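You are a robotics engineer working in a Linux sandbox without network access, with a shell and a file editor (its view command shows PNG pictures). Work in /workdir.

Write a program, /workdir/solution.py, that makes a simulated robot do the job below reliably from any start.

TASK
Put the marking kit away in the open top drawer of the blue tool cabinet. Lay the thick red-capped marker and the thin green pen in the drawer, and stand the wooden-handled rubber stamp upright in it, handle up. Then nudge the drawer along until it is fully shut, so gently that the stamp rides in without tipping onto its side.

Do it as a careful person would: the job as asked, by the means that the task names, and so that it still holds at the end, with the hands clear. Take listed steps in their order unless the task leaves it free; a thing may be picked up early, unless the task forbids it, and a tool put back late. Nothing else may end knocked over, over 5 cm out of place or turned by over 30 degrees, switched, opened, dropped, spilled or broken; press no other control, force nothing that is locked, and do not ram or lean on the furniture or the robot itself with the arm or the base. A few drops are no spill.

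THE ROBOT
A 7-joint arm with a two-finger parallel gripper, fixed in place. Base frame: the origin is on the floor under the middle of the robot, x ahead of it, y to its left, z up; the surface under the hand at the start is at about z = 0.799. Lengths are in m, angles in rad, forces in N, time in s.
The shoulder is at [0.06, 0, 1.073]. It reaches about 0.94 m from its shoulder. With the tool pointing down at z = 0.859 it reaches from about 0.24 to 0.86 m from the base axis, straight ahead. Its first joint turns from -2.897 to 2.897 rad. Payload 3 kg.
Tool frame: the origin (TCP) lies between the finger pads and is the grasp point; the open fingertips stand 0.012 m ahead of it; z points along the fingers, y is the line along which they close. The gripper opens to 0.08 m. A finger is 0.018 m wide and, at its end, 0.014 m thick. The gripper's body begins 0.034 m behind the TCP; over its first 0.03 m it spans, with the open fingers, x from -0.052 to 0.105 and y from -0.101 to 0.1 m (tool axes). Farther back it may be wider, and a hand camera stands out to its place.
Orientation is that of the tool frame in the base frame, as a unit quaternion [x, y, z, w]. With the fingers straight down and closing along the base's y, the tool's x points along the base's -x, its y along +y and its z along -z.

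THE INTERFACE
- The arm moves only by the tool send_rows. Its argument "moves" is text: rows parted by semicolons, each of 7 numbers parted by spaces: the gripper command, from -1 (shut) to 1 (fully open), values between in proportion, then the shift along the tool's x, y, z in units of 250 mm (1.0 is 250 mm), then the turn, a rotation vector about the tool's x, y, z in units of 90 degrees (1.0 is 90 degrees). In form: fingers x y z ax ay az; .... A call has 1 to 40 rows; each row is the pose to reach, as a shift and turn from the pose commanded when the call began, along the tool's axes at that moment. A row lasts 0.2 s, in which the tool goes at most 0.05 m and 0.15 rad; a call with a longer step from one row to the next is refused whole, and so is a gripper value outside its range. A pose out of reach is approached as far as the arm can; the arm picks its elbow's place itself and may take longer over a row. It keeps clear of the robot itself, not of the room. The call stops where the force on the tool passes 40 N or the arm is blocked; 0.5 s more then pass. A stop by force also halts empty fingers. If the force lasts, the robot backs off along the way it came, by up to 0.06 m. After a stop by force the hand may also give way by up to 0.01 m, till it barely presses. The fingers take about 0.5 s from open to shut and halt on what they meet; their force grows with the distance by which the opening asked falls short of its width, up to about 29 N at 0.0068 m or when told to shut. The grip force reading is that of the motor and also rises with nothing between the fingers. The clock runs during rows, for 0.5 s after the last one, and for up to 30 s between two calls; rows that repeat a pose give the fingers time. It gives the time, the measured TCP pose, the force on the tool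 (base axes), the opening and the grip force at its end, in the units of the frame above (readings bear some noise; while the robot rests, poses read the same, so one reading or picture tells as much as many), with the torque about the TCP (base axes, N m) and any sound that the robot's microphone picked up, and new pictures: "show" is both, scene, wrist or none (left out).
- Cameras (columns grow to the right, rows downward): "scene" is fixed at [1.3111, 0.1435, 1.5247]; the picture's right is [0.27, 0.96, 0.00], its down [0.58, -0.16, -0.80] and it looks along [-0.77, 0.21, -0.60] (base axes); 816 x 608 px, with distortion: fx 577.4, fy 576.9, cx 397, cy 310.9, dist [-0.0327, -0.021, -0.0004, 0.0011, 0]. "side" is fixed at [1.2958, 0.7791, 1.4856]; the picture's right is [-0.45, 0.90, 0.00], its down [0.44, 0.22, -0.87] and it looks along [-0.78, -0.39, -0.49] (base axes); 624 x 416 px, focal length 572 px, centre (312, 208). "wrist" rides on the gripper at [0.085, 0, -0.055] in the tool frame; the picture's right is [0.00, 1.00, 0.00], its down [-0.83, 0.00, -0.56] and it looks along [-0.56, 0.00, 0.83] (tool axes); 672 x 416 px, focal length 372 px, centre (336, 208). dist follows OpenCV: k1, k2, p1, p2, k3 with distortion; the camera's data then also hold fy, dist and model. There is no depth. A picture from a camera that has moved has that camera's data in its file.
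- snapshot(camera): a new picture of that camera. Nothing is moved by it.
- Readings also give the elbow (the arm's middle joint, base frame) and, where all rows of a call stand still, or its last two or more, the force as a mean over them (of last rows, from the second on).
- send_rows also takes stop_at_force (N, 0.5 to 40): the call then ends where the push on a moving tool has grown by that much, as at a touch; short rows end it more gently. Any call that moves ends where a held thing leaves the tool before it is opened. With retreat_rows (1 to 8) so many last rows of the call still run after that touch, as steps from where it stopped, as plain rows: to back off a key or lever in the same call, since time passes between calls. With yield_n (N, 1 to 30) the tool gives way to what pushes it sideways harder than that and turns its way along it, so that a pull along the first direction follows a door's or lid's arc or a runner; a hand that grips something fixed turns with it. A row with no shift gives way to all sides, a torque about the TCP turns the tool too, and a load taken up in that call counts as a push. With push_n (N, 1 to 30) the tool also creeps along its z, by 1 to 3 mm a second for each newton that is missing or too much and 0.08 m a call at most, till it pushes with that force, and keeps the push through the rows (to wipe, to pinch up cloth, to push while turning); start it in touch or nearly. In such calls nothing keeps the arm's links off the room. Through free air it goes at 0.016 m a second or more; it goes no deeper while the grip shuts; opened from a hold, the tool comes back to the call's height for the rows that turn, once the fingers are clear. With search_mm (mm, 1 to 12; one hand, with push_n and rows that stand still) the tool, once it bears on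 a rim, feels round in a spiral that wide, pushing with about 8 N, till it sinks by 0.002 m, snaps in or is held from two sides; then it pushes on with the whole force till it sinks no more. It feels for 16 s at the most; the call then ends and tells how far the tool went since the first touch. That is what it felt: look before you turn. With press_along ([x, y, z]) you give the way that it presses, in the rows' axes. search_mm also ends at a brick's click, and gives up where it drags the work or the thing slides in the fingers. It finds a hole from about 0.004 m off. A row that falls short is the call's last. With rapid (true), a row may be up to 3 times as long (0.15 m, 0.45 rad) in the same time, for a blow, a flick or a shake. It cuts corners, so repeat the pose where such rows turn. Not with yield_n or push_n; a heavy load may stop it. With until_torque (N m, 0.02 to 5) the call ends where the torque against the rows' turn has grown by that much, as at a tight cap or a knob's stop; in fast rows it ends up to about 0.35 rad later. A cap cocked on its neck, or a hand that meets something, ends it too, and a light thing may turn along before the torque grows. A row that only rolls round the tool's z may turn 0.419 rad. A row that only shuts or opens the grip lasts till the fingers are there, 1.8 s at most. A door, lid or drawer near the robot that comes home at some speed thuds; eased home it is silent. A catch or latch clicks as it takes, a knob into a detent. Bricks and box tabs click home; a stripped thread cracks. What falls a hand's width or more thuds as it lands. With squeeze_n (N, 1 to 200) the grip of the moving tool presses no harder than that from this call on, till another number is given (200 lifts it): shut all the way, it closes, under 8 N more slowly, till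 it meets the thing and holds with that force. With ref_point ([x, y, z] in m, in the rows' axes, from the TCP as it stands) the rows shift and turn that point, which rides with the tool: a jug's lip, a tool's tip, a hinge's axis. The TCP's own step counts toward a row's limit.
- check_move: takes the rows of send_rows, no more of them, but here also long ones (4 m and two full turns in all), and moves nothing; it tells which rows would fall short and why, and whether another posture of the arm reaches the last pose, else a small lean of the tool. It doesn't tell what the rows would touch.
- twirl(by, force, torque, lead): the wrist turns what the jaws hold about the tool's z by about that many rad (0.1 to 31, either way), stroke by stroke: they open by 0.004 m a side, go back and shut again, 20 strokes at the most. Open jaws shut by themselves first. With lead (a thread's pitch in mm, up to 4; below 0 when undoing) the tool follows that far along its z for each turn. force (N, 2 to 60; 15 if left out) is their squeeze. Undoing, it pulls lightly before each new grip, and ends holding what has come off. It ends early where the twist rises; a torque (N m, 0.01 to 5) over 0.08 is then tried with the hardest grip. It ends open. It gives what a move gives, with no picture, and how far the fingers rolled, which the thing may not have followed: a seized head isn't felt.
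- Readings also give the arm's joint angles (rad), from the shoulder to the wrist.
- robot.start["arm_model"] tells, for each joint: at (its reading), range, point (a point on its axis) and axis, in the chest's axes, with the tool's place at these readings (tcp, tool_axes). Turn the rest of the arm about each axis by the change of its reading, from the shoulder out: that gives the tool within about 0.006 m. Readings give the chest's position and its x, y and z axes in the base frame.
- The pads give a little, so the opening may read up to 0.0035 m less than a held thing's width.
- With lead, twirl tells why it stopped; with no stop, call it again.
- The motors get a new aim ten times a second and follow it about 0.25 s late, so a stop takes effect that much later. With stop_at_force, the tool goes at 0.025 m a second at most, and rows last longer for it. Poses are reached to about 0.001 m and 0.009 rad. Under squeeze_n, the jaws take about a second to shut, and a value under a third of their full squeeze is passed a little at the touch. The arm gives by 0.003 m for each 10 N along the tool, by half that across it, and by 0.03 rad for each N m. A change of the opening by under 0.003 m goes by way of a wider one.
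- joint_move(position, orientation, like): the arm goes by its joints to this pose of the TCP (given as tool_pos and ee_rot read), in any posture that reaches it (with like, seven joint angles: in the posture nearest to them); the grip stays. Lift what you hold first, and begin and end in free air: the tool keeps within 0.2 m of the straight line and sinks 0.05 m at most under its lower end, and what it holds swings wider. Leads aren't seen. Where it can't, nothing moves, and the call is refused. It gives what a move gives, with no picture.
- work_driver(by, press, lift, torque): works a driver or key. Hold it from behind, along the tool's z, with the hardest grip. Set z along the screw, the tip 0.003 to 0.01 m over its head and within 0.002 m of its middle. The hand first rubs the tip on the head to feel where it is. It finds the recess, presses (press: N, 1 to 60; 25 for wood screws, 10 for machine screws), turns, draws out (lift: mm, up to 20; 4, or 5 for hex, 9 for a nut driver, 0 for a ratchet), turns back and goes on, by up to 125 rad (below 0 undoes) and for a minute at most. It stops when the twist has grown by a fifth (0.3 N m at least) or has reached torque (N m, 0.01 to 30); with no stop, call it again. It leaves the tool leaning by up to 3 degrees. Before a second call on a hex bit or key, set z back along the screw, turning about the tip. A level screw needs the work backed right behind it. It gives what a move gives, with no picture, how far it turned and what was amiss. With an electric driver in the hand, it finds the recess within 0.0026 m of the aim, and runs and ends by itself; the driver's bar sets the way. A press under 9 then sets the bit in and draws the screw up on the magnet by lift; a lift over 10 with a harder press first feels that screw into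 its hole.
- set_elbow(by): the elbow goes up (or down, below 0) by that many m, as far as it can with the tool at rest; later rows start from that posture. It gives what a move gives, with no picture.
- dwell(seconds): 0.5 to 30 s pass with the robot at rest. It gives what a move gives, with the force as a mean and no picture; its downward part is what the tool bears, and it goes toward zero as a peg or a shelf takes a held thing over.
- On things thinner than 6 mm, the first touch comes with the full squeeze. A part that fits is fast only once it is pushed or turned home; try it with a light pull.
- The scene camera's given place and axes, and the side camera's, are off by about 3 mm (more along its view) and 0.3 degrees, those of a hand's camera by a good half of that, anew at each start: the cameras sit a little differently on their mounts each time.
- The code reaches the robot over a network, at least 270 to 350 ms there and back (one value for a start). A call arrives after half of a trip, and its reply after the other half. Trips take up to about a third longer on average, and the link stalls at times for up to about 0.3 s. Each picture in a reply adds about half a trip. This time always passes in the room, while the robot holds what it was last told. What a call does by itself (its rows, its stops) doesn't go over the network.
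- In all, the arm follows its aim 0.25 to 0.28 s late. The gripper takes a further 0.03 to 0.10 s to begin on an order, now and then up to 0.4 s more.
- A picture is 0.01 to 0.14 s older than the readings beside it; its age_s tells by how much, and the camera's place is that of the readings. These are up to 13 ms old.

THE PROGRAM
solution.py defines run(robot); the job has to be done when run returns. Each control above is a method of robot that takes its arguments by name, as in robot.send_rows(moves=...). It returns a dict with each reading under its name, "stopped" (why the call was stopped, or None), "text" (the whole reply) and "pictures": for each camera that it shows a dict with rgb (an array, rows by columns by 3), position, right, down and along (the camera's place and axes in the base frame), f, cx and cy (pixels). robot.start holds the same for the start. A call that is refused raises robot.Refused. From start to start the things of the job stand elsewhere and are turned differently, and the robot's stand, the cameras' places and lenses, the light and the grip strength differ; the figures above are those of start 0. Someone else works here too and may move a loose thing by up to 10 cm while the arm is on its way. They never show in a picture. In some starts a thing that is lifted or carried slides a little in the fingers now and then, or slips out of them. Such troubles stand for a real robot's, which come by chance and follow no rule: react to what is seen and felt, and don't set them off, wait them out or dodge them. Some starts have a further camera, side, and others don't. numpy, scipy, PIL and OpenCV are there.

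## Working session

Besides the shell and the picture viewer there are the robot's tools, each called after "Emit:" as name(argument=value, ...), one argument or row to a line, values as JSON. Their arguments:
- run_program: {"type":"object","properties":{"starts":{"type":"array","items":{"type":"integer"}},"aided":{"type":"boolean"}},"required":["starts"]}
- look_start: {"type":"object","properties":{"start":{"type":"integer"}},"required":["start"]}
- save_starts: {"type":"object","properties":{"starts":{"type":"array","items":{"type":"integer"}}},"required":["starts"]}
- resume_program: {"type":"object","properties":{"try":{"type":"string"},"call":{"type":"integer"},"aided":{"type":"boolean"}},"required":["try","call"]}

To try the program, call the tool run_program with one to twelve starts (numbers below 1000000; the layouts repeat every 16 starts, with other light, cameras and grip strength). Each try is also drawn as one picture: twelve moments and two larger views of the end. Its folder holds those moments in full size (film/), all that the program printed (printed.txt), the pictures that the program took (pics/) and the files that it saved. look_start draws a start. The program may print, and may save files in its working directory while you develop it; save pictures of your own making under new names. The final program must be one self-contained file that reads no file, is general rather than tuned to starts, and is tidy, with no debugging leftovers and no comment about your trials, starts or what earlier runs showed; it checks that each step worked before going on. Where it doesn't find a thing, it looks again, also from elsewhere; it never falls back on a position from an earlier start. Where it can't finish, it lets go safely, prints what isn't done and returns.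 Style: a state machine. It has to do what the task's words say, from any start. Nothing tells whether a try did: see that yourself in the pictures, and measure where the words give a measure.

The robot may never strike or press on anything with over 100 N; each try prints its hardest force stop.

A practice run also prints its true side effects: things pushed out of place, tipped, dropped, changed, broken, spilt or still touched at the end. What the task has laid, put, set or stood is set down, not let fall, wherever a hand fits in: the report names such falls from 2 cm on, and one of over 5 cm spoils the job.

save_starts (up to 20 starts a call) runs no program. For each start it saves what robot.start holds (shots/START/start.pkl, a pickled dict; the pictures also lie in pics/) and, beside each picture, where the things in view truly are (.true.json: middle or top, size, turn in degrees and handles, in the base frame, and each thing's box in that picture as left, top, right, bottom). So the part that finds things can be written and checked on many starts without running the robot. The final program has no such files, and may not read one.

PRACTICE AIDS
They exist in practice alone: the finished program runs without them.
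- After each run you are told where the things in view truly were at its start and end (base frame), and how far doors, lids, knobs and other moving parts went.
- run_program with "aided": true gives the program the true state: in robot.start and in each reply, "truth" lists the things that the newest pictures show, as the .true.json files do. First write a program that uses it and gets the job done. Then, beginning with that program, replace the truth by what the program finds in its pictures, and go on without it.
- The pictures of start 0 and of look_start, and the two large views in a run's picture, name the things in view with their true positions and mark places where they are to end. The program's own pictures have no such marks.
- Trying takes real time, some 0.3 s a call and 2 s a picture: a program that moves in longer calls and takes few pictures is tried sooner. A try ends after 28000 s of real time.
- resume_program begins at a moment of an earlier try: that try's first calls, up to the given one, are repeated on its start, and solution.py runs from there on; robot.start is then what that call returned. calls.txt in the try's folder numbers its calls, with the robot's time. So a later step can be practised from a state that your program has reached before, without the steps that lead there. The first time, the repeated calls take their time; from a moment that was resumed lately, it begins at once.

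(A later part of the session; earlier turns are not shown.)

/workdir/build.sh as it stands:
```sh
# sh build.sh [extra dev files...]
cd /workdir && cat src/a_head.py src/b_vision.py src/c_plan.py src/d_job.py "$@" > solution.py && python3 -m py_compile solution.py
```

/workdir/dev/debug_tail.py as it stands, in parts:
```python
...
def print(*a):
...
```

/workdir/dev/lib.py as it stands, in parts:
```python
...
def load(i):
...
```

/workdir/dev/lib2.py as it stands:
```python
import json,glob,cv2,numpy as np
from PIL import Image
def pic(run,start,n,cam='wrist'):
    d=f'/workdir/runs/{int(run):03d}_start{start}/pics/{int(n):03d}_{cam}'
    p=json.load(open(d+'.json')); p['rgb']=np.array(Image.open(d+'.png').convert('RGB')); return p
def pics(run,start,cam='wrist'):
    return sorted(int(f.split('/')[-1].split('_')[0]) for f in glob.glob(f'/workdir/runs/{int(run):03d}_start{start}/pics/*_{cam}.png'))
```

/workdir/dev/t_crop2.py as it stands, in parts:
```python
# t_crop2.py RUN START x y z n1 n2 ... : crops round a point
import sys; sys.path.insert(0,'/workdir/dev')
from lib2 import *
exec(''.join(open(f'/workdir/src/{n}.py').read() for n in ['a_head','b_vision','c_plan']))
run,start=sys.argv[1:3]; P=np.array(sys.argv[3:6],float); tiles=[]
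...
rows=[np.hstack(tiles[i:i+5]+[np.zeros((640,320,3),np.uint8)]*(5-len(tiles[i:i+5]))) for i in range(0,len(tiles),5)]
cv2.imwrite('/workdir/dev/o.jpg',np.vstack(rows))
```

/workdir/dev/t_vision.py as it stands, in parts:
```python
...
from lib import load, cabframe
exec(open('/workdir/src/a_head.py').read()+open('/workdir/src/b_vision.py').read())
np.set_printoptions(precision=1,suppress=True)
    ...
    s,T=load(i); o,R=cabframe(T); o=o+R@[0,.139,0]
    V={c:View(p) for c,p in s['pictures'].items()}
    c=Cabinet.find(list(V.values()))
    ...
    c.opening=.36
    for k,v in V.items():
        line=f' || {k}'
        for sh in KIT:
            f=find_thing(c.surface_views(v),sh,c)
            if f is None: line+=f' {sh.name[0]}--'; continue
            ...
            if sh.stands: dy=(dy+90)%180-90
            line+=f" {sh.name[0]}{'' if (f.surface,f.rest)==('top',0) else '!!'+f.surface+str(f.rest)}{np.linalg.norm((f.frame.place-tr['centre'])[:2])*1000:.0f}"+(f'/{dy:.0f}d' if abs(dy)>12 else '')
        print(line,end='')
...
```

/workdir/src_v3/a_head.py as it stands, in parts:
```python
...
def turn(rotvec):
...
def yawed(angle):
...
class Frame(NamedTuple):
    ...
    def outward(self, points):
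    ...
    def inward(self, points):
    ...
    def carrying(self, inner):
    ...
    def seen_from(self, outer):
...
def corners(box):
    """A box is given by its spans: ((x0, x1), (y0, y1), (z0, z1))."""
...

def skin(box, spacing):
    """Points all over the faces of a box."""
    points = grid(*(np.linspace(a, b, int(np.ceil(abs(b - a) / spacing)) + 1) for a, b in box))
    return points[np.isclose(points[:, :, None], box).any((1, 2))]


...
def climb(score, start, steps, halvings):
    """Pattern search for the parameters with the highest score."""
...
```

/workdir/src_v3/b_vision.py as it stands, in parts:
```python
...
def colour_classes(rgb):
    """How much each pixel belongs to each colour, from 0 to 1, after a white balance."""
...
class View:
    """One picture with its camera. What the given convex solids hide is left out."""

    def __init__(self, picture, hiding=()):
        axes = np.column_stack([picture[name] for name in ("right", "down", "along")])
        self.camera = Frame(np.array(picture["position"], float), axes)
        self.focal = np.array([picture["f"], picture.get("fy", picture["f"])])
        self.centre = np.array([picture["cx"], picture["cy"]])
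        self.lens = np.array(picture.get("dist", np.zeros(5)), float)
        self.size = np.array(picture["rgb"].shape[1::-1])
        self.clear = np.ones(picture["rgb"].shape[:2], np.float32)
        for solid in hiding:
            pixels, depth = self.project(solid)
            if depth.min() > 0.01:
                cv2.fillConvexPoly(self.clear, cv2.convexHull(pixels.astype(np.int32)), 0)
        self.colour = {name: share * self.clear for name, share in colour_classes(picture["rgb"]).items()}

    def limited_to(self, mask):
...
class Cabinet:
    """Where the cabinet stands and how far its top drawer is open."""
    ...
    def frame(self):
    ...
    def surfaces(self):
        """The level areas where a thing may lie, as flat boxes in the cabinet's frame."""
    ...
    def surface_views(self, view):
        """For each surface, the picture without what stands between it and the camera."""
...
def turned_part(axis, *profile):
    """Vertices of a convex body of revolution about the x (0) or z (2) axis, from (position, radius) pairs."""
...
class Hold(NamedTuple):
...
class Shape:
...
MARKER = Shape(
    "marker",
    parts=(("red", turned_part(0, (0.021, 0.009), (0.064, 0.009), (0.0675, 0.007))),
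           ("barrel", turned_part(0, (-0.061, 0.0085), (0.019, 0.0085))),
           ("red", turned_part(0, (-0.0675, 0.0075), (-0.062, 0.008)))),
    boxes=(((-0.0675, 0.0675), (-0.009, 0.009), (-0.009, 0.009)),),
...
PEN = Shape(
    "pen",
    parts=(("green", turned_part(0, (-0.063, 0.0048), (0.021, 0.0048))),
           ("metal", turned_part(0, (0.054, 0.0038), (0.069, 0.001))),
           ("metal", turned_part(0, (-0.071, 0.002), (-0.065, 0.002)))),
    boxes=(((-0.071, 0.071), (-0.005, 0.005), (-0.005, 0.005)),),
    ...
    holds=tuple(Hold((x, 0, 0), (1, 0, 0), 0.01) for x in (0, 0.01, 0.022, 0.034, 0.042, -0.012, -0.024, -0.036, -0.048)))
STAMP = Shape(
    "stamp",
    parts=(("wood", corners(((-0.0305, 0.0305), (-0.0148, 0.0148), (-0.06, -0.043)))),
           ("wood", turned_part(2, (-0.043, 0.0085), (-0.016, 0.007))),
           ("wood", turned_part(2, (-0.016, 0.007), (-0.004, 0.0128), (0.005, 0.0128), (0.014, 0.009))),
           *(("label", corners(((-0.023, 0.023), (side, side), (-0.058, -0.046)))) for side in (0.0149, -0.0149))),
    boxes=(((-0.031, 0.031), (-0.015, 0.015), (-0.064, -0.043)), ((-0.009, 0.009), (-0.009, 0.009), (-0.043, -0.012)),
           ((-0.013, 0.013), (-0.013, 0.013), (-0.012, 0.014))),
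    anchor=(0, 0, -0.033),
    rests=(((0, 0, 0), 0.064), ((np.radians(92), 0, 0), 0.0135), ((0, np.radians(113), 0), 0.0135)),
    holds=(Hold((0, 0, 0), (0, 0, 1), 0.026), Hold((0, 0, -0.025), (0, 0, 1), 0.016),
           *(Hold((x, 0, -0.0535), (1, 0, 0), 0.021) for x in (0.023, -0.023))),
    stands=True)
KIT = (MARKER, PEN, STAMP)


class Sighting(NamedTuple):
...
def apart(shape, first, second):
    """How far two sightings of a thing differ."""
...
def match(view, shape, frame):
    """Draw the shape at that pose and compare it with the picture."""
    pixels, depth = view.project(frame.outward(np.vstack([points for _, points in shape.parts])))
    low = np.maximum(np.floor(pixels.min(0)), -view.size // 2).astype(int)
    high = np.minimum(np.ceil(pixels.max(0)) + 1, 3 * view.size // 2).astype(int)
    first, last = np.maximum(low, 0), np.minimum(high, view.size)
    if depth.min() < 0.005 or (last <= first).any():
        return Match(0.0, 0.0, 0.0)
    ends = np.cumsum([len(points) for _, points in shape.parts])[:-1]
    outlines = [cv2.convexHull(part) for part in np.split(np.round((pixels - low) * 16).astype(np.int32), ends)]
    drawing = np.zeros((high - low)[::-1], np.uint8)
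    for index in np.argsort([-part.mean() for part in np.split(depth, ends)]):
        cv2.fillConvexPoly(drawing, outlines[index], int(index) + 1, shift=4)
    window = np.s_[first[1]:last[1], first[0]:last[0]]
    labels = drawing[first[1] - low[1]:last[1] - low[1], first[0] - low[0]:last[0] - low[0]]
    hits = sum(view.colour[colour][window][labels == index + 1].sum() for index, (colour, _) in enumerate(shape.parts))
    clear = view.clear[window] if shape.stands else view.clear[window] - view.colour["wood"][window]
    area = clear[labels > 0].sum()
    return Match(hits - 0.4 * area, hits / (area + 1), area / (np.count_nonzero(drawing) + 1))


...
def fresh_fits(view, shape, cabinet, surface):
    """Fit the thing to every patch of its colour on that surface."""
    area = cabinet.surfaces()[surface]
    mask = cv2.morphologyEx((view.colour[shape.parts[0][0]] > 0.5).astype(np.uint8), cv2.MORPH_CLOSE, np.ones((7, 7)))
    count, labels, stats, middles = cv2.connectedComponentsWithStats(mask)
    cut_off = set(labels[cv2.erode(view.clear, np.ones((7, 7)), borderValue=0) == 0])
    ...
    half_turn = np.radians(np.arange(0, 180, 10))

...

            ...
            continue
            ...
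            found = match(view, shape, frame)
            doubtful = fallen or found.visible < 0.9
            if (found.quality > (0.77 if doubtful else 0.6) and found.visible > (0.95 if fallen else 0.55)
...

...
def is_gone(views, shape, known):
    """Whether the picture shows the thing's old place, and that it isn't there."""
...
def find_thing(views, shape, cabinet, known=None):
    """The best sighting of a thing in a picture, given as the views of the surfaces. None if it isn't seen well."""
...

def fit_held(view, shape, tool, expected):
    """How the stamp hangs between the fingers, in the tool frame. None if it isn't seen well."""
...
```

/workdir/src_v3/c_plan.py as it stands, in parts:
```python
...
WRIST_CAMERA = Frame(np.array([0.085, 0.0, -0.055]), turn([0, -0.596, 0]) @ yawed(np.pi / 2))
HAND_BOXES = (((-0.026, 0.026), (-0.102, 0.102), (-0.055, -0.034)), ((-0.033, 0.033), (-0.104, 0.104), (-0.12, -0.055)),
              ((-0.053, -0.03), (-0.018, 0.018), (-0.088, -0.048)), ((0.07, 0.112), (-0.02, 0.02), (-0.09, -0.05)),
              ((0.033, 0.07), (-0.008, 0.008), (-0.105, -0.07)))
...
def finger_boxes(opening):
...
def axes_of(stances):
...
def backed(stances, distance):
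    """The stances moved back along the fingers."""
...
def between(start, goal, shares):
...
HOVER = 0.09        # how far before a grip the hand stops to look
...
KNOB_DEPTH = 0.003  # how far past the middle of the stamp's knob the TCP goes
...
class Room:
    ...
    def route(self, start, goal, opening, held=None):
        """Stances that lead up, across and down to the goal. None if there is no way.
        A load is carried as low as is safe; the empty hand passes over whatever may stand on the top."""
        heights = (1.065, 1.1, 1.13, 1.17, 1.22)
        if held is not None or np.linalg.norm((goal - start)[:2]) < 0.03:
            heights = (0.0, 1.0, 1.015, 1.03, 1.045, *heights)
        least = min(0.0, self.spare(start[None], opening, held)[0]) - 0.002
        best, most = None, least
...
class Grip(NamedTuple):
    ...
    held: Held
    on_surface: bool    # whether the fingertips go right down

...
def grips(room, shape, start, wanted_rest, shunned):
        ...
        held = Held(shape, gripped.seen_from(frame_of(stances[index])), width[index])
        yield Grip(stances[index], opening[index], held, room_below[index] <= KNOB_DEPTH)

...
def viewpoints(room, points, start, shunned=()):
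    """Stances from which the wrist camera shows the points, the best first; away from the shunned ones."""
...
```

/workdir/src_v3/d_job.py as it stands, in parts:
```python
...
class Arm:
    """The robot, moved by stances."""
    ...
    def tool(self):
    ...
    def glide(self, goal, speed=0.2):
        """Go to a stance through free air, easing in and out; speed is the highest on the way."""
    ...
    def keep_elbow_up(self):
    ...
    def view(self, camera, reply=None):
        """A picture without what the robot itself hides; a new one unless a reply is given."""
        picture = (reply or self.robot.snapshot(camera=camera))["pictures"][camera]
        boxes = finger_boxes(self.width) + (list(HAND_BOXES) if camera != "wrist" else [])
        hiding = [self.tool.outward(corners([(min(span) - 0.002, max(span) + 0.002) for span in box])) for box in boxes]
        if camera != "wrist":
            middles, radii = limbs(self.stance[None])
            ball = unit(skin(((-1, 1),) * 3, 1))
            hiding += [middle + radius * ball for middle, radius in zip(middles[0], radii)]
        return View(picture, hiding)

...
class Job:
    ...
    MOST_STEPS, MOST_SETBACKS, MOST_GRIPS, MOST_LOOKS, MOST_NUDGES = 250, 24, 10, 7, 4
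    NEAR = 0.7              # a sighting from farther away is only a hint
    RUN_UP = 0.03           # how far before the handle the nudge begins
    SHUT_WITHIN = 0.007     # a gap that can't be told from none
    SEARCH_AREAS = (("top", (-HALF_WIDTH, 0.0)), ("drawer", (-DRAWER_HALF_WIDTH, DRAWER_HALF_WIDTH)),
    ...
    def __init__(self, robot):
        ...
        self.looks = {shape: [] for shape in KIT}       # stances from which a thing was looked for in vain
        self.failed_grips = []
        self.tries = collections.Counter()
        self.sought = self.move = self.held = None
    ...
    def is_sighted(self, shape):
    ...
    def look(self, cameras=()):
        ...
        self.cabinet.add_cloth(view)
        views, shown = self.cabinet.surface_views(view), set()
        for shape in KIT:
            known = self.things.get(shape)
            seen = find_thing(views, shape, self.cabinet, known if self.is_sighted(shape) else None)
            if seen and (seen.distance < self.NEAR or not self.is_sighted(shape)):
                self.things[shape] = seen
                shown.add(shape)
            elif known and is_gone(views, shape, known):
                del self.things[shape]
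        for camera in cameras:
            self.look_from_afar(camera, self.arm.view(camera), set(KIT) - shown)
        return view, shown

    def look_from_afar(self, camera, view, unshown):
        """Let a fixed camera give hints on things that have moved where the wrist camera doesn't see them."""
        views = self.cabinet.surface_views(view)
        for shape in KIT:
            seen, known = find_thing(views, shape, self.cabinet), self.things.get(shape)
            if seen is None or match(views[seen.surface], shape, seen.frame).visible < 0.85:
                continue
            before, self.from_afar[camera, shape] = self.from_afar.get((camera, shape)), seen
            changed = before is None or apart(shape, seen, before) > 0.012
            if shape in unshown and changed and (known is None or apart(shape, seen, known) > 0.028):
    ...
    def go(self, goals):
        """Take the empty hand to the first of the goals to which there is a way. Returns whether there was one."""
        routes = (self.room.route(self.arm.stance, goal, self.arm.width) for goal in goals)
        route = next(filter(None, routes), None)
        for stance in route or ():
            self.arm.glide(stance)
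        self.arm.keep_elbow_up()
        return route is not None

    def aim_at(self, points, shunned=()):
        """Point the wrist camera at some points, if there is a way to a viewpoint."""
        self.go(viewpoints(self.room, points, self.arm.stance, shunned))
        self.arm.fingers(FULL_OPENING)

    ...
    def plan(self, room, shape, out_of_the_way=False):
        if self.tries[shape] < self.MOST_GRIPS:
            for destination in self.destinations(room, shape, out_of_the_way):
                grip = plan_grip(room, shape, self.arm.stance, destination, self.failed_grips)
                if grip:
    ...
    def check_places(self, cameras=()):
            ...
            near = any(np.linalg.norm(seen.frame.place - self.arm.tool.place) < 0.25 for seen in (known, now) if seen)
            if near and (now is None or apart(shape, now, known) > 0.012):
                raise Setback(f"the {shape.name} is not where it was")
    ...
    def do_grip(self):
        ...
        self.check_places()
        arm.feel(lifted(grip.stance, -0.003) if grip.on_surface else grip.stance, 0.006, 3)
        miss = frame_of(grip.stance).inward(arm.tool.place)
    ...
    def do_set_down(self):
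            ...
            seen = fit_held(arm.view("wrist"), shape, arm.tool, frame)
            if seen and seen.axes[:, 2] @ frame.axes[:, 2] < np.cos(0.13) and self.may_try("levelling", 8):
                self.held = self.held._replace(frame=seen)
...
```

```bash
cd /workdir && python3 - <<'E'
import re
p='src/b_vision.py'; s=open(p).read()
s=s.replace('''    """One picture with its camera. What the given convex solids hide is left out."""

    def __init__(self, picture, hiding=()):''','''    """One picture with its camera, and which of its pixels count."""

    def __init__(self, picture):''')
s=s.replace('''        for solid in hiding:
            pixels, depth = self.project(solid)
            if depth.min() > 0.01:
                cv2.fillConvexPoly(self.clear, cv2.convexHull(pixels.astype(np.int32)), 0)
        self.colour = {name: share * self.clear for name, share in colour_classes(picture["rgb"]).items()}
''','''        self.colour = colour_classes(picture["rgb"])
''')
s=s.replace('''        return view

    def project(self, points):''','''        return view

    def without(self, solids):
        """The picture less what some convex solids hide."""
        mask = np.ones_like(self.clear)
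        for pixels, depth in map(self.project, solids):
            if depth.min() > 0.01:
                cv2.fillConvexPoly(mask, cv2.convexHull(pixels.astype(np.int32)), 0)
        return self.limited_to(mask)

    def project(self, points):''')
s=s.replace('''           *(("label", corners(((-0.023''','''           ("red", corners(((-0.029, 0.029), (-0.0135, 0.0135), (-0.0638, -0.0605)))),
           *(("label", corners(((-0.023''')
s=s.replace('''    pixels, depth = view.project(frame.outward(np.vstack([points for _, points in shape.parts])))
''','''    points = frame.outward(np.vstack([points for _, points in shape.parts]))
    pixels, depth = view.project(points)
''')
s=s.replace('''np.argsort([-part.mean() for part in np.split(depth, ends)]):''','''np.argsort([-np.linalg.norm(part.mean(0) - view.camera.place) for part in np.split(points, ends)]):''')
s=s.replace('''    clear = view.clear[window] if shape.stands else view.clear[window] - view.colour["wood"][window]
    area = clear[labels > 0].sum()
''','''    area = view.clear[window][labels > 0].sum()
''')
open(p,'w').write(s)
p='src/a_head.py'; s=open(p).read()
s=s.replace('''def skin(box, spacing):''','''def solids(frame, boxes):
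    """The corners of each box, a little enlarged, in the base frame."""
    return [frame.outward(corners([(min(span) - 0.002, max(span) + 0.002) for span in box])) for box in boxes]


def skin(box, spacing):''')
open(p,'w').write(s)
p='src/d_job.py'; s=open(p).read()
s=s.replace('''        boxes = finger_boxes(self.width) + (list(HAND_BOXES) if camera != "wrist" else [])
        hiding = [self.tool.outward(corners([(min(span) - 0.002, max(span) + 0.002) for span in box])) for box in boxes]
        if camera != "wrist":
''','''        hiding = solids(self.tool, finger_boxes(self.width))
        if camera != "wrist":
''')
s=s.replace('''            hiding += [middle + radius * ball for middle, radius in zip(middles[0], radii)]
        return View(picture, hiding)''','''            hiding += solids(self.tool, HAND_BOXES) + [middle + radius * ball for middle, radius in zip(middles[0], radii)]
        return View(picture).without(hiding)''')
open(p,'w').write(s)
E
cat > dev/t_stamp.py <<'E'
# t_stamp.py RUN START n1 n2 ... : all stamp hypotheses on wrist pictures; draws the best
import sys,re; sys.path.insert(0,'/workdir/dev')
from lib2 import *
exec(''.join(open(f'/workdir/src/{n}.py').read() for n in ['a_head','b_vision','c_plan']))
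np.set_printoptions(precision=3,suppress=True,linewidth=200)
run,start=sys.argv[1:3]; tiles=[]
L=[l for l in open(f'/workdir/runs/{int(run):03d}_start{start}/debug.txt') if l.startswith('   cabinet')]
c=Cabinet(*map(float,re.search(r'\[(.*?)\]',L[-2]).group(1).split())); c.opening=.36
_m=match
for n in sys.argv[3:]:
    p=pic(run,start,n); v=View(p); tool=v.camera.carrying(Frame(np.zeros(3),np.eye(3)).seen_from(WRIST_CAMERA)); v=v.without(solids(tool,finger_boxes(.07)))
    views=c.surface_views(v); fits=[f for s,w in views.items() for f in fresh_fits(w,STAMP,c,s)]
    fits.sort(key=lambda f:-f.score)
    print(n,' | '.join(f"{f.seen.surface[0]}{f.seen.rest} s{f.score:.0f} q{f.quality:.2f}" for f in fits[:4]), *( (fits[0].seen.frame.outward([0,0,-.025]),fits[0].seen.frame.axes[:,2]) if fits else ()))
    if not fits: continue
    fr=fits[0].seen.frame; (u,w),d=v.project(fr.outward([0,0,-.025])); r=int(0.06*372/d); k=128/r
    M=np.array([[k,0,128-u*k],[0,k,128-w*k]])
    im=cv2.warpAffine(p['rgb'][...,::-1],M,(256,256),flags=cv2.INTER_CUBIC); cv2.putText(im,f'{n} r{fits[0].seen.rest}',(3,15),0,.5,(0,255,255))
    for _,pts in STAMP.parts[:4]: cv2.polylines(im,[cv2.convexHull((v.project(fr.outward(pts))[0]*k+M[:,2]).astype(np.int32))],True,(0,255,0))
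    tiles.append(im)
rows=[np.hstack(tiles[i:i+6]+[np.zeros((256,256,3),np.uint8)]*(6-len(tiles[i:i+6]))) for i in range(0,len(tiles),6)]
if rows: cv2.imwrite('/workdir/dev/o.jpg',np.vstack(rows))
E
python3 dev/t_stamp.py 7 25 124 130 133 137 143 146 154 160 164 168 171 175 181 186 189 197 202 206 212 218 227 243
```

```text
124 d2 s2315 q0.85 | d0 s1424 q0.73 [0.474 0.233 0.822] [ 0.739 -0.548 -0.391]
130 d2 s2981 q0.86 | d0 s1836 q0.69 [0.473 0.233 0.822] [ 0.755 -0.526 -0.391]
133 d2 s2254 q0.86 | d0 s1425 q0.72 [0.473 0.234 0.822] [ 0.763 -0.515 -0.391]
137 d2 s2924 q0.86 | d0 s1812 q0.71 [0.473 0.233 0.822] [ 0.763 -0.515 -0.391]
143 d2 s4780 q0.91 | d2 s4780 q0.91 | d0 s2815 q0.70 [0.473 0.233 0.822] [ 0.76  -0.52  -0.391]
146 d2 s8284 q0.91 | d2 s8280 q0.91 | d0 s5309 q0.71 [0.474 0.232 0.822] [ 0.767 -0.508 -0.391]
154 d2 s2491 q0.87 | d2 s2487 q0.87 | d0 s1538 q0.69 [0.475 0.241 0.822] [ 0.829 -0.399 -0.391]
160 d2 s2285 q0.86 | d0 s1435 q0.72 [0.475 0.241 0.822] [ 0.823 -0.412 -0.391]
164 d2 s3080 q0.85 | d2 s3077 q0.85 | d0 s1890 q0.70 [0.475 0.241 0.822] [ 0.835 -0.388 -0.391]
168 d2 s4823 q0.84 | d2 s4817 q0.84 | d0 s2384 q0.61 [0.475 0.24  0.822] [ 0.835 -0.387 -0.391]
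171 d2 s7860 q0.84 | d2 s7853 q0.84 | d1 s7567 q0.83 [0.475 0.241 0.822] [ 0.829 -0.399 -0.391]
175 d2 s2459 q0.85 | d0 s1409 q0.67 [0.475 0.241 0.822] [ 0.829 -0.399 -0.391]
181 d2 s6079 q0.84 | d0 s3122 q0.66 [0.474 0.241 0.822] [ 0.823 -0.412 -0.391]
186 d2 s10863 q0.82 [0.474 0.241 0.822] [ 0.829 -0.399 -0.391]
189 
197 d2 s4886 q0.85 | d0 s2336 q0.63 [0.475 0.24  0.822] [ 0.829 -0.399 -0.391]
202 d2 s5197 q0.84 [0.475 0.24  0.822] [ 0.835 -0.387 -0.391]
206 
212 d2 s2779 q0.85 [0.474 0.24  0.822] [ 0.823 -0.412 -0.391]
218 d2 s5810 q0.85 | d0 s3395 q0.68 [0.475 0.24  0.822] [ 0.829 -0.399 -0.391]
227 
243 d2 s2254 q0.86 | d2 s2250 q0.86 | d0 s1314 q0.66 [0.479 0.222 0.822] [ 0.693 -0.606 -0.391]
```

View /workdir/dev/o.jpg

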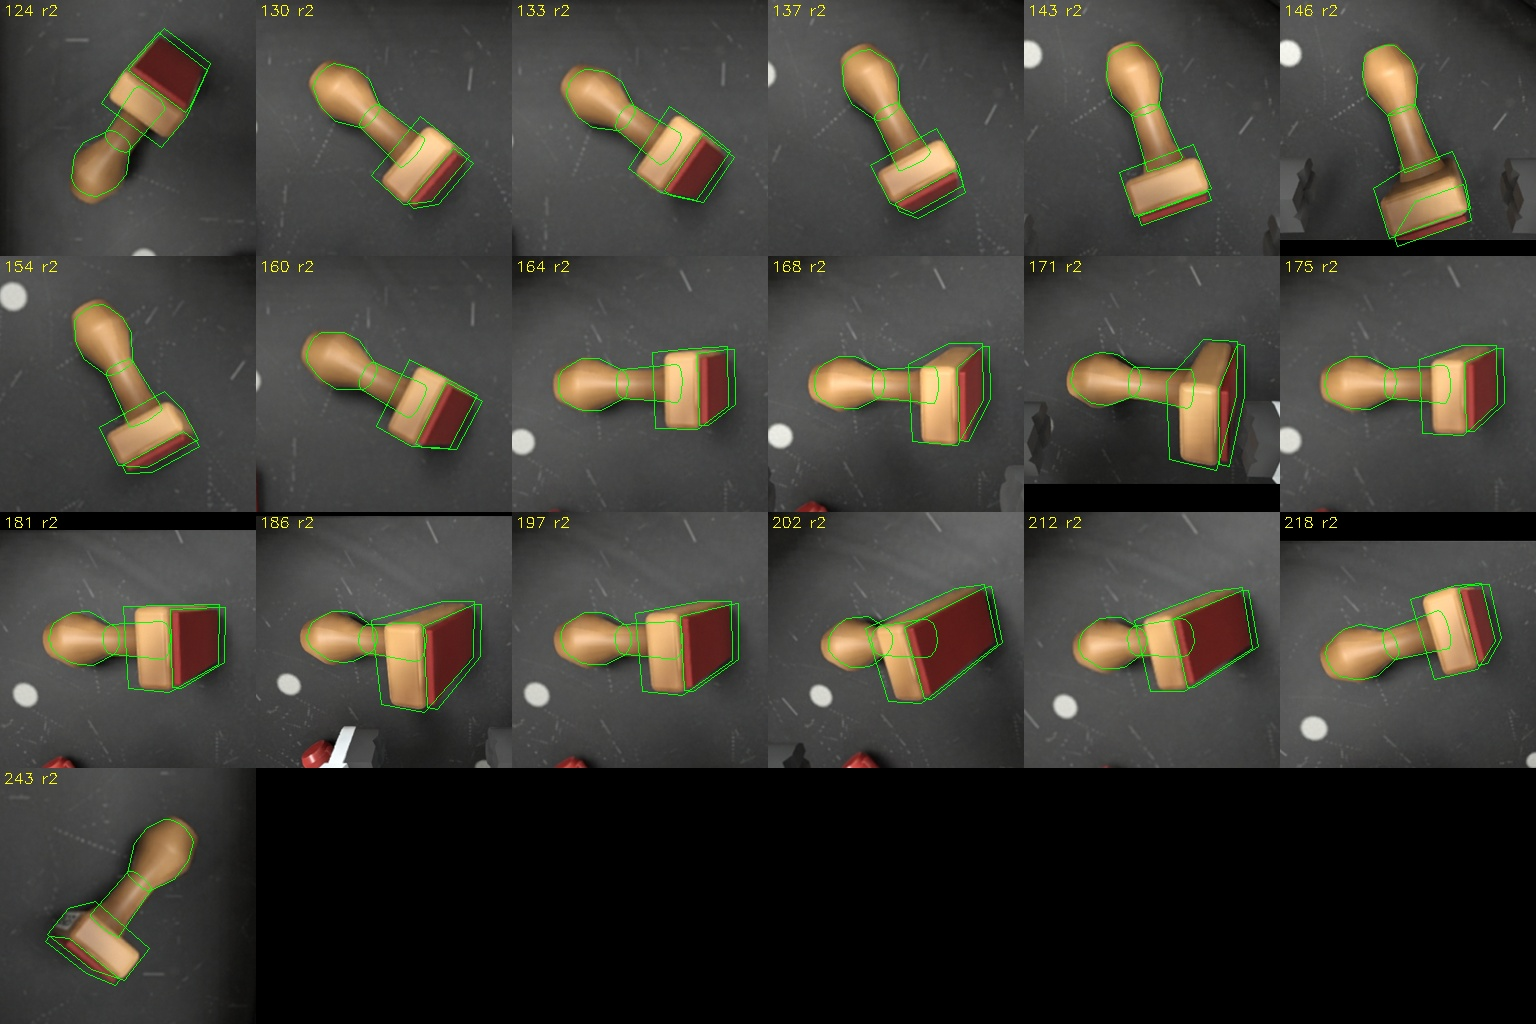

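```bash
cd /workdir && python3 dev/t_stamp.py 7 22 $(ls runs/007_start22/pics | grep wrist.png | sed -n '19,70p' | cut -c1-3) | cut -c1-150; python3 dev/t_stamp.py 5 5 $(ls runs/005_start5/pics | grep wrist.png | sed -n '14,40p' | cut -c1-3) | cut -c1-150
```

```text
115 t0 s3881 q0.99 [0.238 0.872 0.999] [0. 0. 1.]
119 t0 s5309 q0.99 [0.238 0.872 0.999] [0. 0. 1.]
122 t0 s9434 q0.97 [0.239 0.872 0.999] [0. 0. 1.]
130 d0 s6809 q0.90 [0.447 0.364 0.838] [0. 0. 1.]
134 d0 s6969 q0.83 [0.447 0.365 0.838] [0. 0. 1.]
141 d2 s1082 q0.86 | d0 s444 q0.62 [0.396 0.277 0.822] [-0.623 -0.678 -0.391]
146 d2 s2983 q0.85 | d0 s1913 q0.72 [0.392 0.275 0.822] [-0.623 -0.678 -0.391]
151 d2 s4591 q0.89 | d0 s2774 q0.70 [0.392 0.274 0.822] [-0.643 -0.659 -0.391]
154 d0 s5047 q0.72 [0.398 0.279 0.838] [0. 0. 1.]
162 d1 s3382 q0.91 | d1 s3381 q0.91 | d0 s1332 q0.67 [0.375 0.293 0.813] [-0.252 -0.967 -0.035]
168 d1 s6542 q0.90 | d1 s6519 q0.90 | d0 s2215 q0.61 [0.378 0.295 0.813] [-0.252 -0.967 -0.035]
173 d1 s10450 q0.87 | d1 s10435 q0.87 [0.377 0.295 0.813] [-0.256 -0.966 -0.035]
176 
191 d1 s4921 q0.90 | d0 s1711 q0.61 [0.43  0.368 0.813] [ 0.999 -0.    -0.035]
195 d1 s6809 q0.89 | d0 s2929 q0.68 [0.429 0.366 0.813] [ 0.999  0.015 -0.035]
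200 d1 s10763 q0.89 | d0 s3829 q0.62 [0.429 0.366 0.813] [ 0.999 -0.    -0.035]
203 d1 s17363 q0.88 [0.429 0.367 0.813] [ 0.999 -0.    -0.035]
215 
220 d0 s2695 q0.96 [0.676 0.334 0.838] [0. 0. 1.]
226 d0 s4616 q0.97 [0.676 0.333 0.838] [0. 0. 1.]
231 d0 s7780 q0.95 [0.675 0.333 0.838] [0. 0. 1.]
234 d0 s12896 q0.94 [0.675 0.333 0.838] [0. 0. 1.]
241 d0 s11023 q0.97 [0.442 0.4   0.838] [0. 0. 1.]
248 d0 s4000 q0.97 [0.453 0.397 0.838] [0. 0. 1.]
252 d0 s710 q0.98 [0.453 0.396 0.838] [0. 0. 1.]
268 
099 
104 d1 s3517 q0.94 | d2 s2306 q0.82 | d0 s1775 q0.70 [0.522 0.289 0.813] [-0.794  0.607 -0.035]
108 d1 s3606 q0.94 | d2 s2336 q0.83 | d0 s1843 q0.71 [0.523 0.289 0.813] [-0.794  0.607 -0.035]
111 d1 s3612 q0.95 | d2 s2331 q0.83 | d0 s1850 q0.71 [0.522 0.288 0.813] [-0.794  0.607 -0.035]
```

View /workdir/dev/o.jpg

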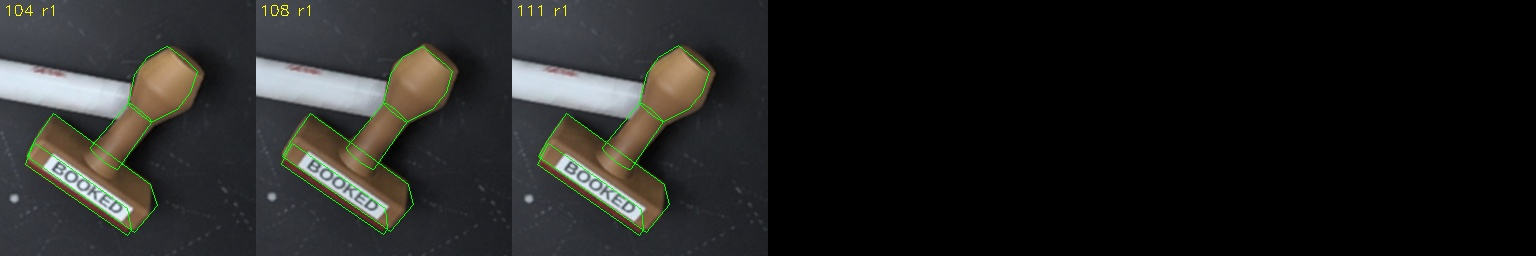

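```bash
cd /workdir && cat > dev/t_model.py <<'E'
import sys,re; sys.path.insert(0,'/workdir/dev')
from lib2 import *
import dataclasses
exec(''.join(open(f'/workdir/src/{n}.py').read() for n in ['a_head','b_vision','c_plan']))
np.set_printoptions(precision=4,suppress=True,linewidth=200)
sets=[(25,[130,143,146,168,181,202,243]),(22,[115,122,146,162,168,173,191,200,203,220,226,234,248])]
data=[]
for start,ns in sets:
    L=[l for l in open(f'/workdir/runs/007_start{start}/debug.txt') if l.startswith('   cabinet')]
    c=Cabinet(*map(float,re.search(r'\[(.*?)\]',L[-2]).group(1).split())); c.opening=.36
    for n in ns:
        v=View(pic(7,start,n)); tool=v.camera.carrying(Frame(np.zeros(3),np.eye(3)).seen_from(WRIST_CAMERA)); v=v.without(solids(tool,finger_boxes(.07)))
        v.colour['label']=np.maximum(v.colour['wood'],v.colour['white'])*0+np.minimum(v.colour['label'],1)
        f=max((f for s,w in c.surface_views(v).items() for f in fresh_fits(w,STAMP,c,s)),key=lambda f:f.score).seen
        lv=f.frame.axes@turn(STAMP.rests[f.rest][0]).T
        data.append([v,f.rest,c.surfaces()[f.surface][2][0],np.array([*f.frame.place[:2],np.arctan2(lv[1,0],lv[0,0])]),f.distance])
names='bx by btop bbot sx sy sbot nr0 nr1 nz k0 k1 kr ktop ktr a1 h1 a2 h2 h0'.split()
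P=np.array([.0305,.0148,-.045,-.06,.029,.0135,-.0638,.0085,.007,-.016,-.004,.005,.0128,.014,.009,.092,.0135,.113,.0135,.064])
def model(P):
    bx,by,btop,bbot,sx,sy,sbot,nr0,nr1,nz,k0,k1,kr,ktop,ktr,a1,h1,a2,h2,h0=P
    return dataclasses.replace(STAMP,parts=(("wood",corners(((-bx,bx),(-by,by),(bbot,btop)))),("wood",turned_part(2,(btop,nr0),(nz,nr1))),
      ("wood",turned_part(2,(nz,nr1),(k0,kr),(k1,kr),(ktop,ktr))),("red",corners(((-sx,sx),(-sy,sy),(-.064,bbot-.0003)))),
      *(("label",corners(((-.023,.023),(s,s),(bbot+.002,btop-.002)))) for s in (by+1e-4,-by-1e-4))),
      rests=(((0,0,0),.064),((np.radians(a1*1000),0,0),h1),((0,np.radians(a2*1000),0),h2)))
def sc(sh,d,q):
    v,rest,fl,_,dist=d; m=match(v,sh,Frame(np.array([q[0],q[1],fl+sh.rests[rest][1]]),yawed(q[2])@turn(sh.rests[rest][0])))
    a=m.score/max(m.quality-.4,1e-3)
    return (m.score-.1*a)*dist**2,m.quality
for it in range(5):
    sh=model(P)
    for d in data: d[3]=climb(lambda q:sc(sh,d,q)[0],d[3],(.001,.001,.02),1)[0]
    tot=lambda P:(lambda sh:sum(sc(sh,d,d[3])[0] for d in data))(model(P))
    best=tot(P)
    for step in (.001,.0004):
        for i in range(len(P)):
            for sg in (1,-1):
                for _ in range(4):
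                    Q=P.copy(); Q[i]+=sg*step; t=tot(Q)
                    if t>best+1e-9: P,best=Q,t
                    else: break
    print(it,round(best),dict(zip(names,np.round(P,4).tolist())),flush=True)
print([round(float(sc(model(P),d,d[3])[1]),2) for d in data])
E
OMP_NUM_THREADS=1 python3 dev/t_model.py
```

```text
0 2932 {'bx': 0.0305, 'by': 0.0148, 'btop': -0.0464, 'bbot': -0.06, 'sx': 0.0286, 'sy': 0.0125, 'sbot': -0.0638, 'nr0': 0.0081, 'nr1': 0.007, 'nz': -0.0148, 'k0': -0.002, 'k1': 0.006, 'kr': 0.0128, 'ktop': 0.016, 'ktr': 0.009, 'a1': 0.093, 'h1': 0.0135, 'a2': 0.113, 'h2': 0.0135, 'h0': 0.064}
1 2957 {'bx': 0.0305, 'by': 0.0148, 'btop': -0.0464, 'bbot': -0.06, 'sx': 0.0286, 'sy': 0.0125, 'sbot': -0.0638, 'nr0': 0.0081, 'nr1': 0.007, 'nz': -0.0158, 'k0': -0.0006, 'k1': 0.006, 'kr': 0.0132, 'ktop': 0.016, 'ktr': 0.009, 'a1': 0.093, 'h1': 0.0135, 'a2': 0.113, 'h2': 0.0135, 'h0': 0.064}
2 2960 {'bx': 0.0305, 'by': 0.0148, 'btop': -0.0464, 'bbot': -0.06, 'sx': 0.0286, 'sy': 0.0125, 'sbot': -0.0638, 'nr0': 0.0081, 'nr1': 0.007, 'nz': -0.0158, 'k0': -0.0, 'k1': 0.005, 'kr': 0.0132, 'ktop': 0.016, 'ktr': 0.009, 'a1': 0.093, 'h1': 0.0135, 'a2': 0.113, 'h2': 0.0135, 'h0': 0.064}
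3 2961 {'bx': 0.0305, 'by': 0.0148, 'btop': -0.0464, 'bbot': -0.06, 'sx': 0.0286, 'sy': 0.0125, 'sbot': -0.0638, 'nr0': 0.0081, 'nr1': 0.007, 'nz': -0.0158, 'k0': -0.0, 'k1': 0.005, 'kr': 0.0132, 'ktop': 0.016, 'ktr': 0.009, 'a1': 0.093, 'h1': 0.0135, 'a2': 0.113, 'h2': 0.0135, 'h0': 0.064}
4 2961 {'bx': 0.0305, 'by': 0.0148, 'btop': -0.0464, 'bbot': -0.06, 'sx': 0.0286, 'sy': 0.0125, 'sbot': -0.0638, 'nr0': 0.0081, 'nr1': 0.007, 'nz': -0.0158, 'k0': -0.0, 'k1': 0.005, 'kr': 0.0132, 'ktop': 0.016, 'ktr': 0.009, 'a1': 0.093, 'h1': 0.0135, 'a2': 0.113, 'h2': 0.0135, 'h0': 0.064}
[0.91, 0.96, 0.95, 0.89, 0.9, 0.9, 0.9, 0.99, 0.98, 0.9, 0.96, 0.96, 0.94, 0.95, 0.94, 0.94, 0.97, 0.97, 0.95, 0.98]
```

```bash
cd /workdir && python3 - <<'E'
p='src/b_vision.py'; s=open(p).read()
a=s.index('STAMP = Shape('); b=s.index('KIT = (')
s=s[:a]+'''STAMP = Shape(
    "stamp",
    parts=(("wood", corners(((-0.0305, 0.0305), (-0.0148, 0.0148), (-0.06, -0.0464)))),
           ("wood", turned_part(2, (-0.0464, 0.008), (-0.016, 0.007))),
           ("wood", turned_part(2, (-0.016, 0.007), (0, 0.013), (0.005, 0.013), (0.016, 0.009))),
           ("red", corners(((-0.0286, 0.0286), (-0.0125, 0.0125), (-0.064, -0.0603)))),
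           *(("label", corners(((-0.023, 0.023), (side, side), (-0.058, -0.0484)))) for side in (0.0149, -0.0149))),
    boxes=(((-0.031, 0.031), (-0.015, 0.015), (-0.064, -0.046)), ((-0.009, 0.009), (-0.009, 0.009), (-0.046, -0.012)),
           ((-0.013, 0.013), (-0.013, 0.013), (-0.012, 0.015))),
    anchor=(0, 0, -0.033),
    rests=(((0, 0, 0), 0.064), ((np.radians(93), 0, 0), 0.0135), ((0, np.radians(113), 0), 0.0135)),
    holds=(Hold((0, 0, 0), (0, 0, 1), 0.026), Hold((0, 0, -0.025), (0, 0, 1), 0.016),
           *(Hold((x, 0, -0.055), (1, 0, 0), 0.018) for x in (0.023, -0.023))),
    stands=True)
'''+s[b:]
s=s.replace("doubtful = fallen or found.visible < 0.9","doubtful = shape.stands or found.visible < 0.9")
s=s.replace('''def fit_held(view''','''def find_things(view, cabinet, known):
    """Yields each thing, its sighting or None, and the views it was looked for in.

    The stamp comes first and is then left out, as its red sole could pass for the marker's cap."""
    views = cabinet.surface_views(view)
    for shape in (STAMP, MARKER, PEN):
        seen = find_thing(views, shape, cabinet, known.get(shape))
        yield shape, seen, views
        if seen and shape is STAMP:
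            views = {surface: part.without(solids(seen.frame, shape.boxes)) for surface, part in views.items()}


def fit_held(view''')
open(p,'w').write(s)

p='src/d_job.py'; s=open(p).read()
s=s.replace('''        views, shown = self.cabinet.surface_views(view), set()
        for shape in KIT:
            known = self.things.get(shape)
            seen = find_thing(views, shape, self.cabinet, known if self.is_sighted(shape) else None)
            if seen and (seen.distance < self.NEAR or not self.is_sighted(shape)):
                self.things[shape] = seen
                shown.add(shape)
            elif known and is_gone(views, shape, known):
''','''        sighted, shown = {shape: self.things[shape] for shape in KIT if self.is_sighted(shape)}, set()
        for shape, seen, views in find_things(view, self.cabinet, sighted):
            if seen and (seen.distance < self.NEAR or shape not in sighted):
                self.things[shape] = seen
                shown.add(shape)
            elif shape in self.things and is_gone(views, shape, self.things[shape]):
''')
s=s.replace('''        views = self.cabinet.surface_views(view)
        for shape in KIT:
            seen, known = find_thing(views, shape, self.cabinet), self.things.get(shape)
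            if seen is None or match(views[seen.surface], shape, seen.frame).visible < 0.85:
                continue
            before, self.from_afar[camera, shape] = self.from_afar.get((camera, shape)), seen
''','''        for shape, seen, views in find_things(view, self.cabinet, {}):
            if seen is None or match(views[seen.surface], shape, seen.frame).visible < 0.85:
                continue
            known, before = self.things.get(shape), self.from_afar.get((camera, shape))
            self.from_afar[camera, shape] = seen
''')
s=s.replace("if near and (now is None or apart(shape, now, known) > 0.012):","if near and (now is None or now.rest != known.rest or apart(shape, now, known) > 0.012):")
s=s.replace("< np.cos(0.13) and","< np.cos(self.SAFE_TILT) and")
s=s.replace('''    SHUT_WITHIN = 0.007 ''','''    SAFE_TILT = 0.22        # from which the stamp rights itself when let go
    SHUT_WITHIN = 0.007 ''')
s=s.replace('''        route = next(filter(None, routes), None)
        for stance in route or ():
            self.arm.glide(stance)
        self.arm.keep_elbow_up()
        return route is not None
''','''        route = next(filter(None, routes), None)
        if route is None:
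            return False
        self.unreached.append(route[-1])
        for stance in route:
            self.arm.glide(stance)
        self.unreached.pop()
        self.arm.keep_elbow_up()
        return True
''')
s=s.replace("self.go(viewpoints(self.room, points, self.arm.stance, shunned))","self.go(viewpoints(self.room, points, self.arm.stance, [*shunned, *self.unreached]))")
s=s.replace('''        self.failed_grips = []
''','''        self.unreached = []         # goals on the way to which the empty hand was stopped
        self.failed_grips = []
''')
s=s.replace('''        if self.tries[shape] < self.MOST_GRIPS:
''','''        shunned = self.failed_grips + [backed(stance, -HOVER) for stance in self.unreached]
        if self.tries[shape] < self.MOST_GRIPS:
''').replace("destination, self.failed_grips)","destination, shunned)")
s=s.replace("grip.stance, 0.006, 3)","grip.stance, 0.004, 3)")
open(p,'w').write(s)

p='src/c_plan.py'; s=open(p).read()
s=s.replace('''        heights = (1.065, 1.1, 1.13, 1.17, 1.22)
        if held is not None or np.linalg.norm((goal - start)[:2]) < 0.03:
            heights = (0.0, 1.0, 1.015, 1.03, 1.045, *heights)
''','''        heights = [1.065, 1.1, 1.13, 1.17, 1.22]
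        if held is not None or np.linalg.norm((goal - start)[:2]) < 0.03:
            low = (0.85, 0.87, 0.9, 0.93, 0.965, 1.0, 1.015, 1.03, 1.045)
            heights = [0.0, *(height for height in (*low, *heights) if height > max(start[2], goal[2]) - 0.005)]
''')
s=s.replace('''    on_surface: bool    # whether the fingertips go right down''','''    on_surface: bool    # whether the fingertips go right down, as for a thin thing''')
s=s.replace("held, room_below[index] <= KNOB_DEPTH)","held, shape is PEN)")
open(p,'w').write(s)
E
sed -i 's/    for k,v in V.items():/    for k,v in V.items():\n        F={a:b for a,b,_ in find_things(v,c,{})}/; s/f=find_thing(c.surface_views(v),sh,c)/f=F[sh]/' dev/t_vision.py
cat > dev/tail_block.py <<'E'


def run(robot):
    arm = Arm(robot)
    s = arm.stance
    def rows(goal, n=22):
        sh = np.arange(1, n + 1) / n
        st = between(s, goal, sh ** 2 * (3 - 2 * sh)); tool = arm.tool
        turns = Rotation.from_matrix(tool.axes.T @ axes_of(st)).as_rotvec()
        r = np.column_stack([np.ones(n), tool.inward(st[:, :3]) / .25, turns / (np.pi / 2)])
        return ";".join(" ".join(f"{v:.5f}" for v in row) for row in r)
    g = np.array([0.165, 0.647, 1.318, 1.571, 0, -0.175])
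    print(robot.check_move(moves=rows(g))["text"][:300])
    for k in range(2):
        r = robot.send_rows(moves=rows(g)); print(r["stopped"], r["tool_pos"], r["joint angles"], r["elbow"])
        arm.reading = r; s = arm.stance
E
sh build.sh dev/tail_block.py; (OMP_NUM_THREADS=1 python3 dev/t_vision.py 31 $(seq 100 108) > /tmp/a.txt & OMP_NUM_THREADS=1 python3 dev/t_vision.py $(seq 109 118) > /tmp/b.txt; wait; cat /tmp/a.txt /tmp/b.txt)
```

```text
 31 [-2.5  3.6] 0.2 open 0.361 0.364 0.365  || scene m9 p14 s10 || wrist m3 p-- s-- || side m3 p5 s2
100 [-1.7 -2.8] 0.2 open 0.364 0.362 0.36  || scene m10 p10 s-- || wrist m-- p4 s5 || side m5 p2 s5
101 [ 7. -2.] 0.0 open 0.36 0.359 0.362  || scene m5 p5 s5 || wrist m-- p-- s-- || side m4 p6 s5
102 [0.1 3.2] -0.4 open 0.353 0.363 0.362  || scene m7 p6 s7 || wrist m-- p-- s-- || side m3 p6 s--
103 [ 2.8 -0.6] -0.1 open 0.357 None 0.358  || scene m5 p10 s4 || wrist m4 p0 s-- || side m6 p3 s4
104 [ 2.5 -0.9] 0.1 open 0.355 0.358 0.363  || scene m5 p8 s6 || wrist m4 p0 s3 || side m5 p7 s4
105 [2.8 0.8] -0.1 open 0.362 0.351 0.358  || scene m2 p4 s1 || wrist m40/-178d p4 s-- || side m4 p3 s4
106 [-5.5 -1.3] -0.4 open 0.364 0.357 0.361  || scene m8 p10 s9 || wrist m-- p-- s-- || side m6 p9 s10
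107 [1.2 0.7] -0.1 open 0.36 None 0.359  || scene m11 p15 s9 || wrist m1 p1 s-- || side m2 p4 s1
108 [2.9 0.3] 0.2 open 0.357 0.361 0.366  || scene m5 p4 s3 || wrist m-- p0 s-- || side m11 p11 s16
109 [-0.2  1. ] 0.2 open 0.361 None 0.364  || scene m4 p4 s6 || wrist m2 p1 s-- || side m5 p1 s4
110 [-3.6 -1.9] 0.1 open 0.363 0.356 0.359  || scene m9 p11 s9 || wrist m-- p-- s-- || side m7 p9 s6
111 [1.5 1.1] -0.3 open 0.364 0.361 0.355  || scene m12 p10 s13 || wrist m-- p-- s-- || side m6 p6 s5
112 [ 1.  -1.1] 0.1 open 0.358 0.352 0.358  || scene m5 p6 s5 || wrist m43/-136d p4 s7 || side m3 p2 s3
113 [0.4 1.9] -0.5 open 0.369 None 0.365  || scene m9 p10 s7 || wrist m-- p5 s-- || side m-- p4 s5
114 [-4.3 -0.7] -0.0 open 0.366 0.356 0.351  || scene m8 p8 s8 || wrist m-- p-- s-- || side m4 p1 s5
115 [1.  0.2] -0.2 open 0.362 0.363 0.358  || scene m2 p3 s2 || wrist m-- p-- s-- || side m3 p1 s0
116 [ 6.4 -0.6] 0.1 open 0.359 0.361 0.355  || scene m6 p1 s-- || wrist m-- p-- s-- || side m6 p7 s--
117 [ 3.9 -5.6] 0.5 open 0.36 0.356 0.361  || scene m4 p1 s6 || wrist m-- p-- s-- || side m8 p9 s9
118 [3.6 2.4] -0.0 open 0.359 0.363 0.365  || scene m4 p4 s4 || wrist m-- p-- s-- || side m8 p9 s9
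```

Emit:
run_program(
  starts=[31],
  aided=true,
)

```text
start 31: the program ran to its end; ended at 8 s after 3 calls; force stops 0; side effects: none; picture: runs/009_start31/film.png
truly, at the start (base frame, m): marker pen middle [0.234, 0.749, 0.969], turned 148.0 degrees; top tool cabinet drawer inside top [0.35, 0.549, 0.799], turned 0.0 degrees; pen middle [0.129, 0.78, 0.965], turned 90.0 degrees; rubber stamp middle [0.12, 0.898, 0.999], turned -126.0 degrees; top tool cabinet drawer middle [0.35, 0.449, 0.841], slid to 0.36 (shut 0.0, open 0.375)
truly, at the end (base frame, m): marker pen middle [0.234, 0.749, 0.969], turned 148.0 degrees; top tool cabinet drawer inside top [0.35, 0.549, 0.799], turned 0.0 degrees; pen middle [0.129, 0.78, 0.965], turned 90.0 degrees; rubber stamp middle [0.12, 0.898, 0.999], turned -126.0 degrees; top tool cabinet drawer middle [0.35, 0.449, 0.841], slid to 0.36 (shut 0.0, open 0.375)
truly, parts that move: top tool cabinet drawer slides from 0 (shut) to 375 (open) mm: 360 at the start, 360 to 360 on the way, 360 at the end
every row is in reach
stopped in row 5: the arm was blocked (forearm on the robot's body); the commanded pose is now the measured one [-0.0541, 0.3961, 1.2268] [1.494, -0.478, 0.281, 2.129, 0.12, 1.48, 1.66] [0.0291, -0.0706, 1.3894]
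None [0.1637, 0.6472, 1.3196] [1.335, 0.305, 0.093, 1.063, -0.003, 1.6, -0.148] [0.0969, 0.17, 1.3489]
```

```bash
cd /workdir && python3 - <<'E'
p='dev/t_vision.py'; s=open(p).read()
s=s.replace("exec(open('/workdir/src/a_head.py').read()+open('/workdir/src/b_vision.py').read())","import types\nexec(''.join(open(f'/workdir/src/{n}.py').read() for n in ['a_head','b_vision','c_plan','d_job']))")
s=s.replace("V={c:View(p) for c,p in s['pictures'].items()}","V={c:Arm(types.SimpleNamespace(start=s)).view(c,s) for c in s['pictures']}")
s=s.replace('''+(f'/{dy:.0f}d' if abs(dy)>12 else '')''','''+(f'/{dy:.0f}d' if abs(dy)>12 else '')+f'q{m.quality*100:.0f}' ''')
open(p,'w').write(s)
p='src/b_vision.py'; s=open(p).read()
s=s.replace("doubtful = shape.stands or found.visible < 0.9","doubtful = fallen or found.visible < 0.9 or (shape.stands and distance < NEAR)")
s=s.replace('''KIT = (MARKER, PEN, STAMP)
''','''KIT = (MARKER, PEN, STAMP)
NEAR = 0.7      # a sighting from farther away is only a hint
''')
open(p,'w').write(s)
p='src/d_job.py'; s=open(p).read()
s=s.replace('''    NEAR = 0.7              # a sighting from farther away is only a hint
''','').replace("self.NEAR","NEAR")
open(p,'w').write(s)
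E
OMP_NUM_THREADS=1 python3 dev/t_vision.py 100 102 105 112 113 116 | cut -d'|' -f2-
```

```text
| scene m10q88 p10q92 s-- || wrist m-- p3q85 s5q98 || side m5q93 p2q85 s5q87
| scene m7q93 p6q87 s7q98 || wrist m-- p-- s-- || side m3q83 p6q85 s--
| scene m2q86 p4q92 s1q87 || wrist m-- p4q86 s-- || side m4q79 p3q92 s4q96
| scene m5q92 p6q93 s5q98 || wrist m-- p4q83 s7q84 || side m3q93 p2q99 s3q99
| scene m9q90 p10q97 s7q95 || wrist m-- p5q96 s-- || side m-- p4q98 s5q91
| scene m6q89 p1q87 s-- || wrist m-- p-- s-- || side m6q90 p7q88 s--
```

```bash
cd /workdir && python3 - <<'E'
import sys,types; sys.path.insert(0,'/workdir/dev')
from lib import load
exec(''.join(open(f'/workdir/src/{n}.py').read() for n in ['a_head','b_vision','c_plan','d_job']))
t=[]
for i,c in [(100,'scene'),(102,'side'),(116,'scene'),(116,'side')]:
    s,T=load(i); v=Arm(types.SimpleNamespace(start=s)).view(c,s); (u,w),d=v.project(np.array(T['rubber stamp']['centre'])); k=3
    M=np.array([[k,0,150-u*k],[0,k,150-w*k]])
    t.append(np.vstack([cv2.warpAffine(s['pictures'][c]['rgb'][...,::-1],M,(300,300)),cv2.warpAffine((np.dstack([v.clear*.4,v.colour['wood'],v.colour['red']])*255).astype(np.uint8),M,(300,300))]))
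cv2.imwrite('dev/o.jpg',np.hstack(t))
E
```

```text
(no output)
```

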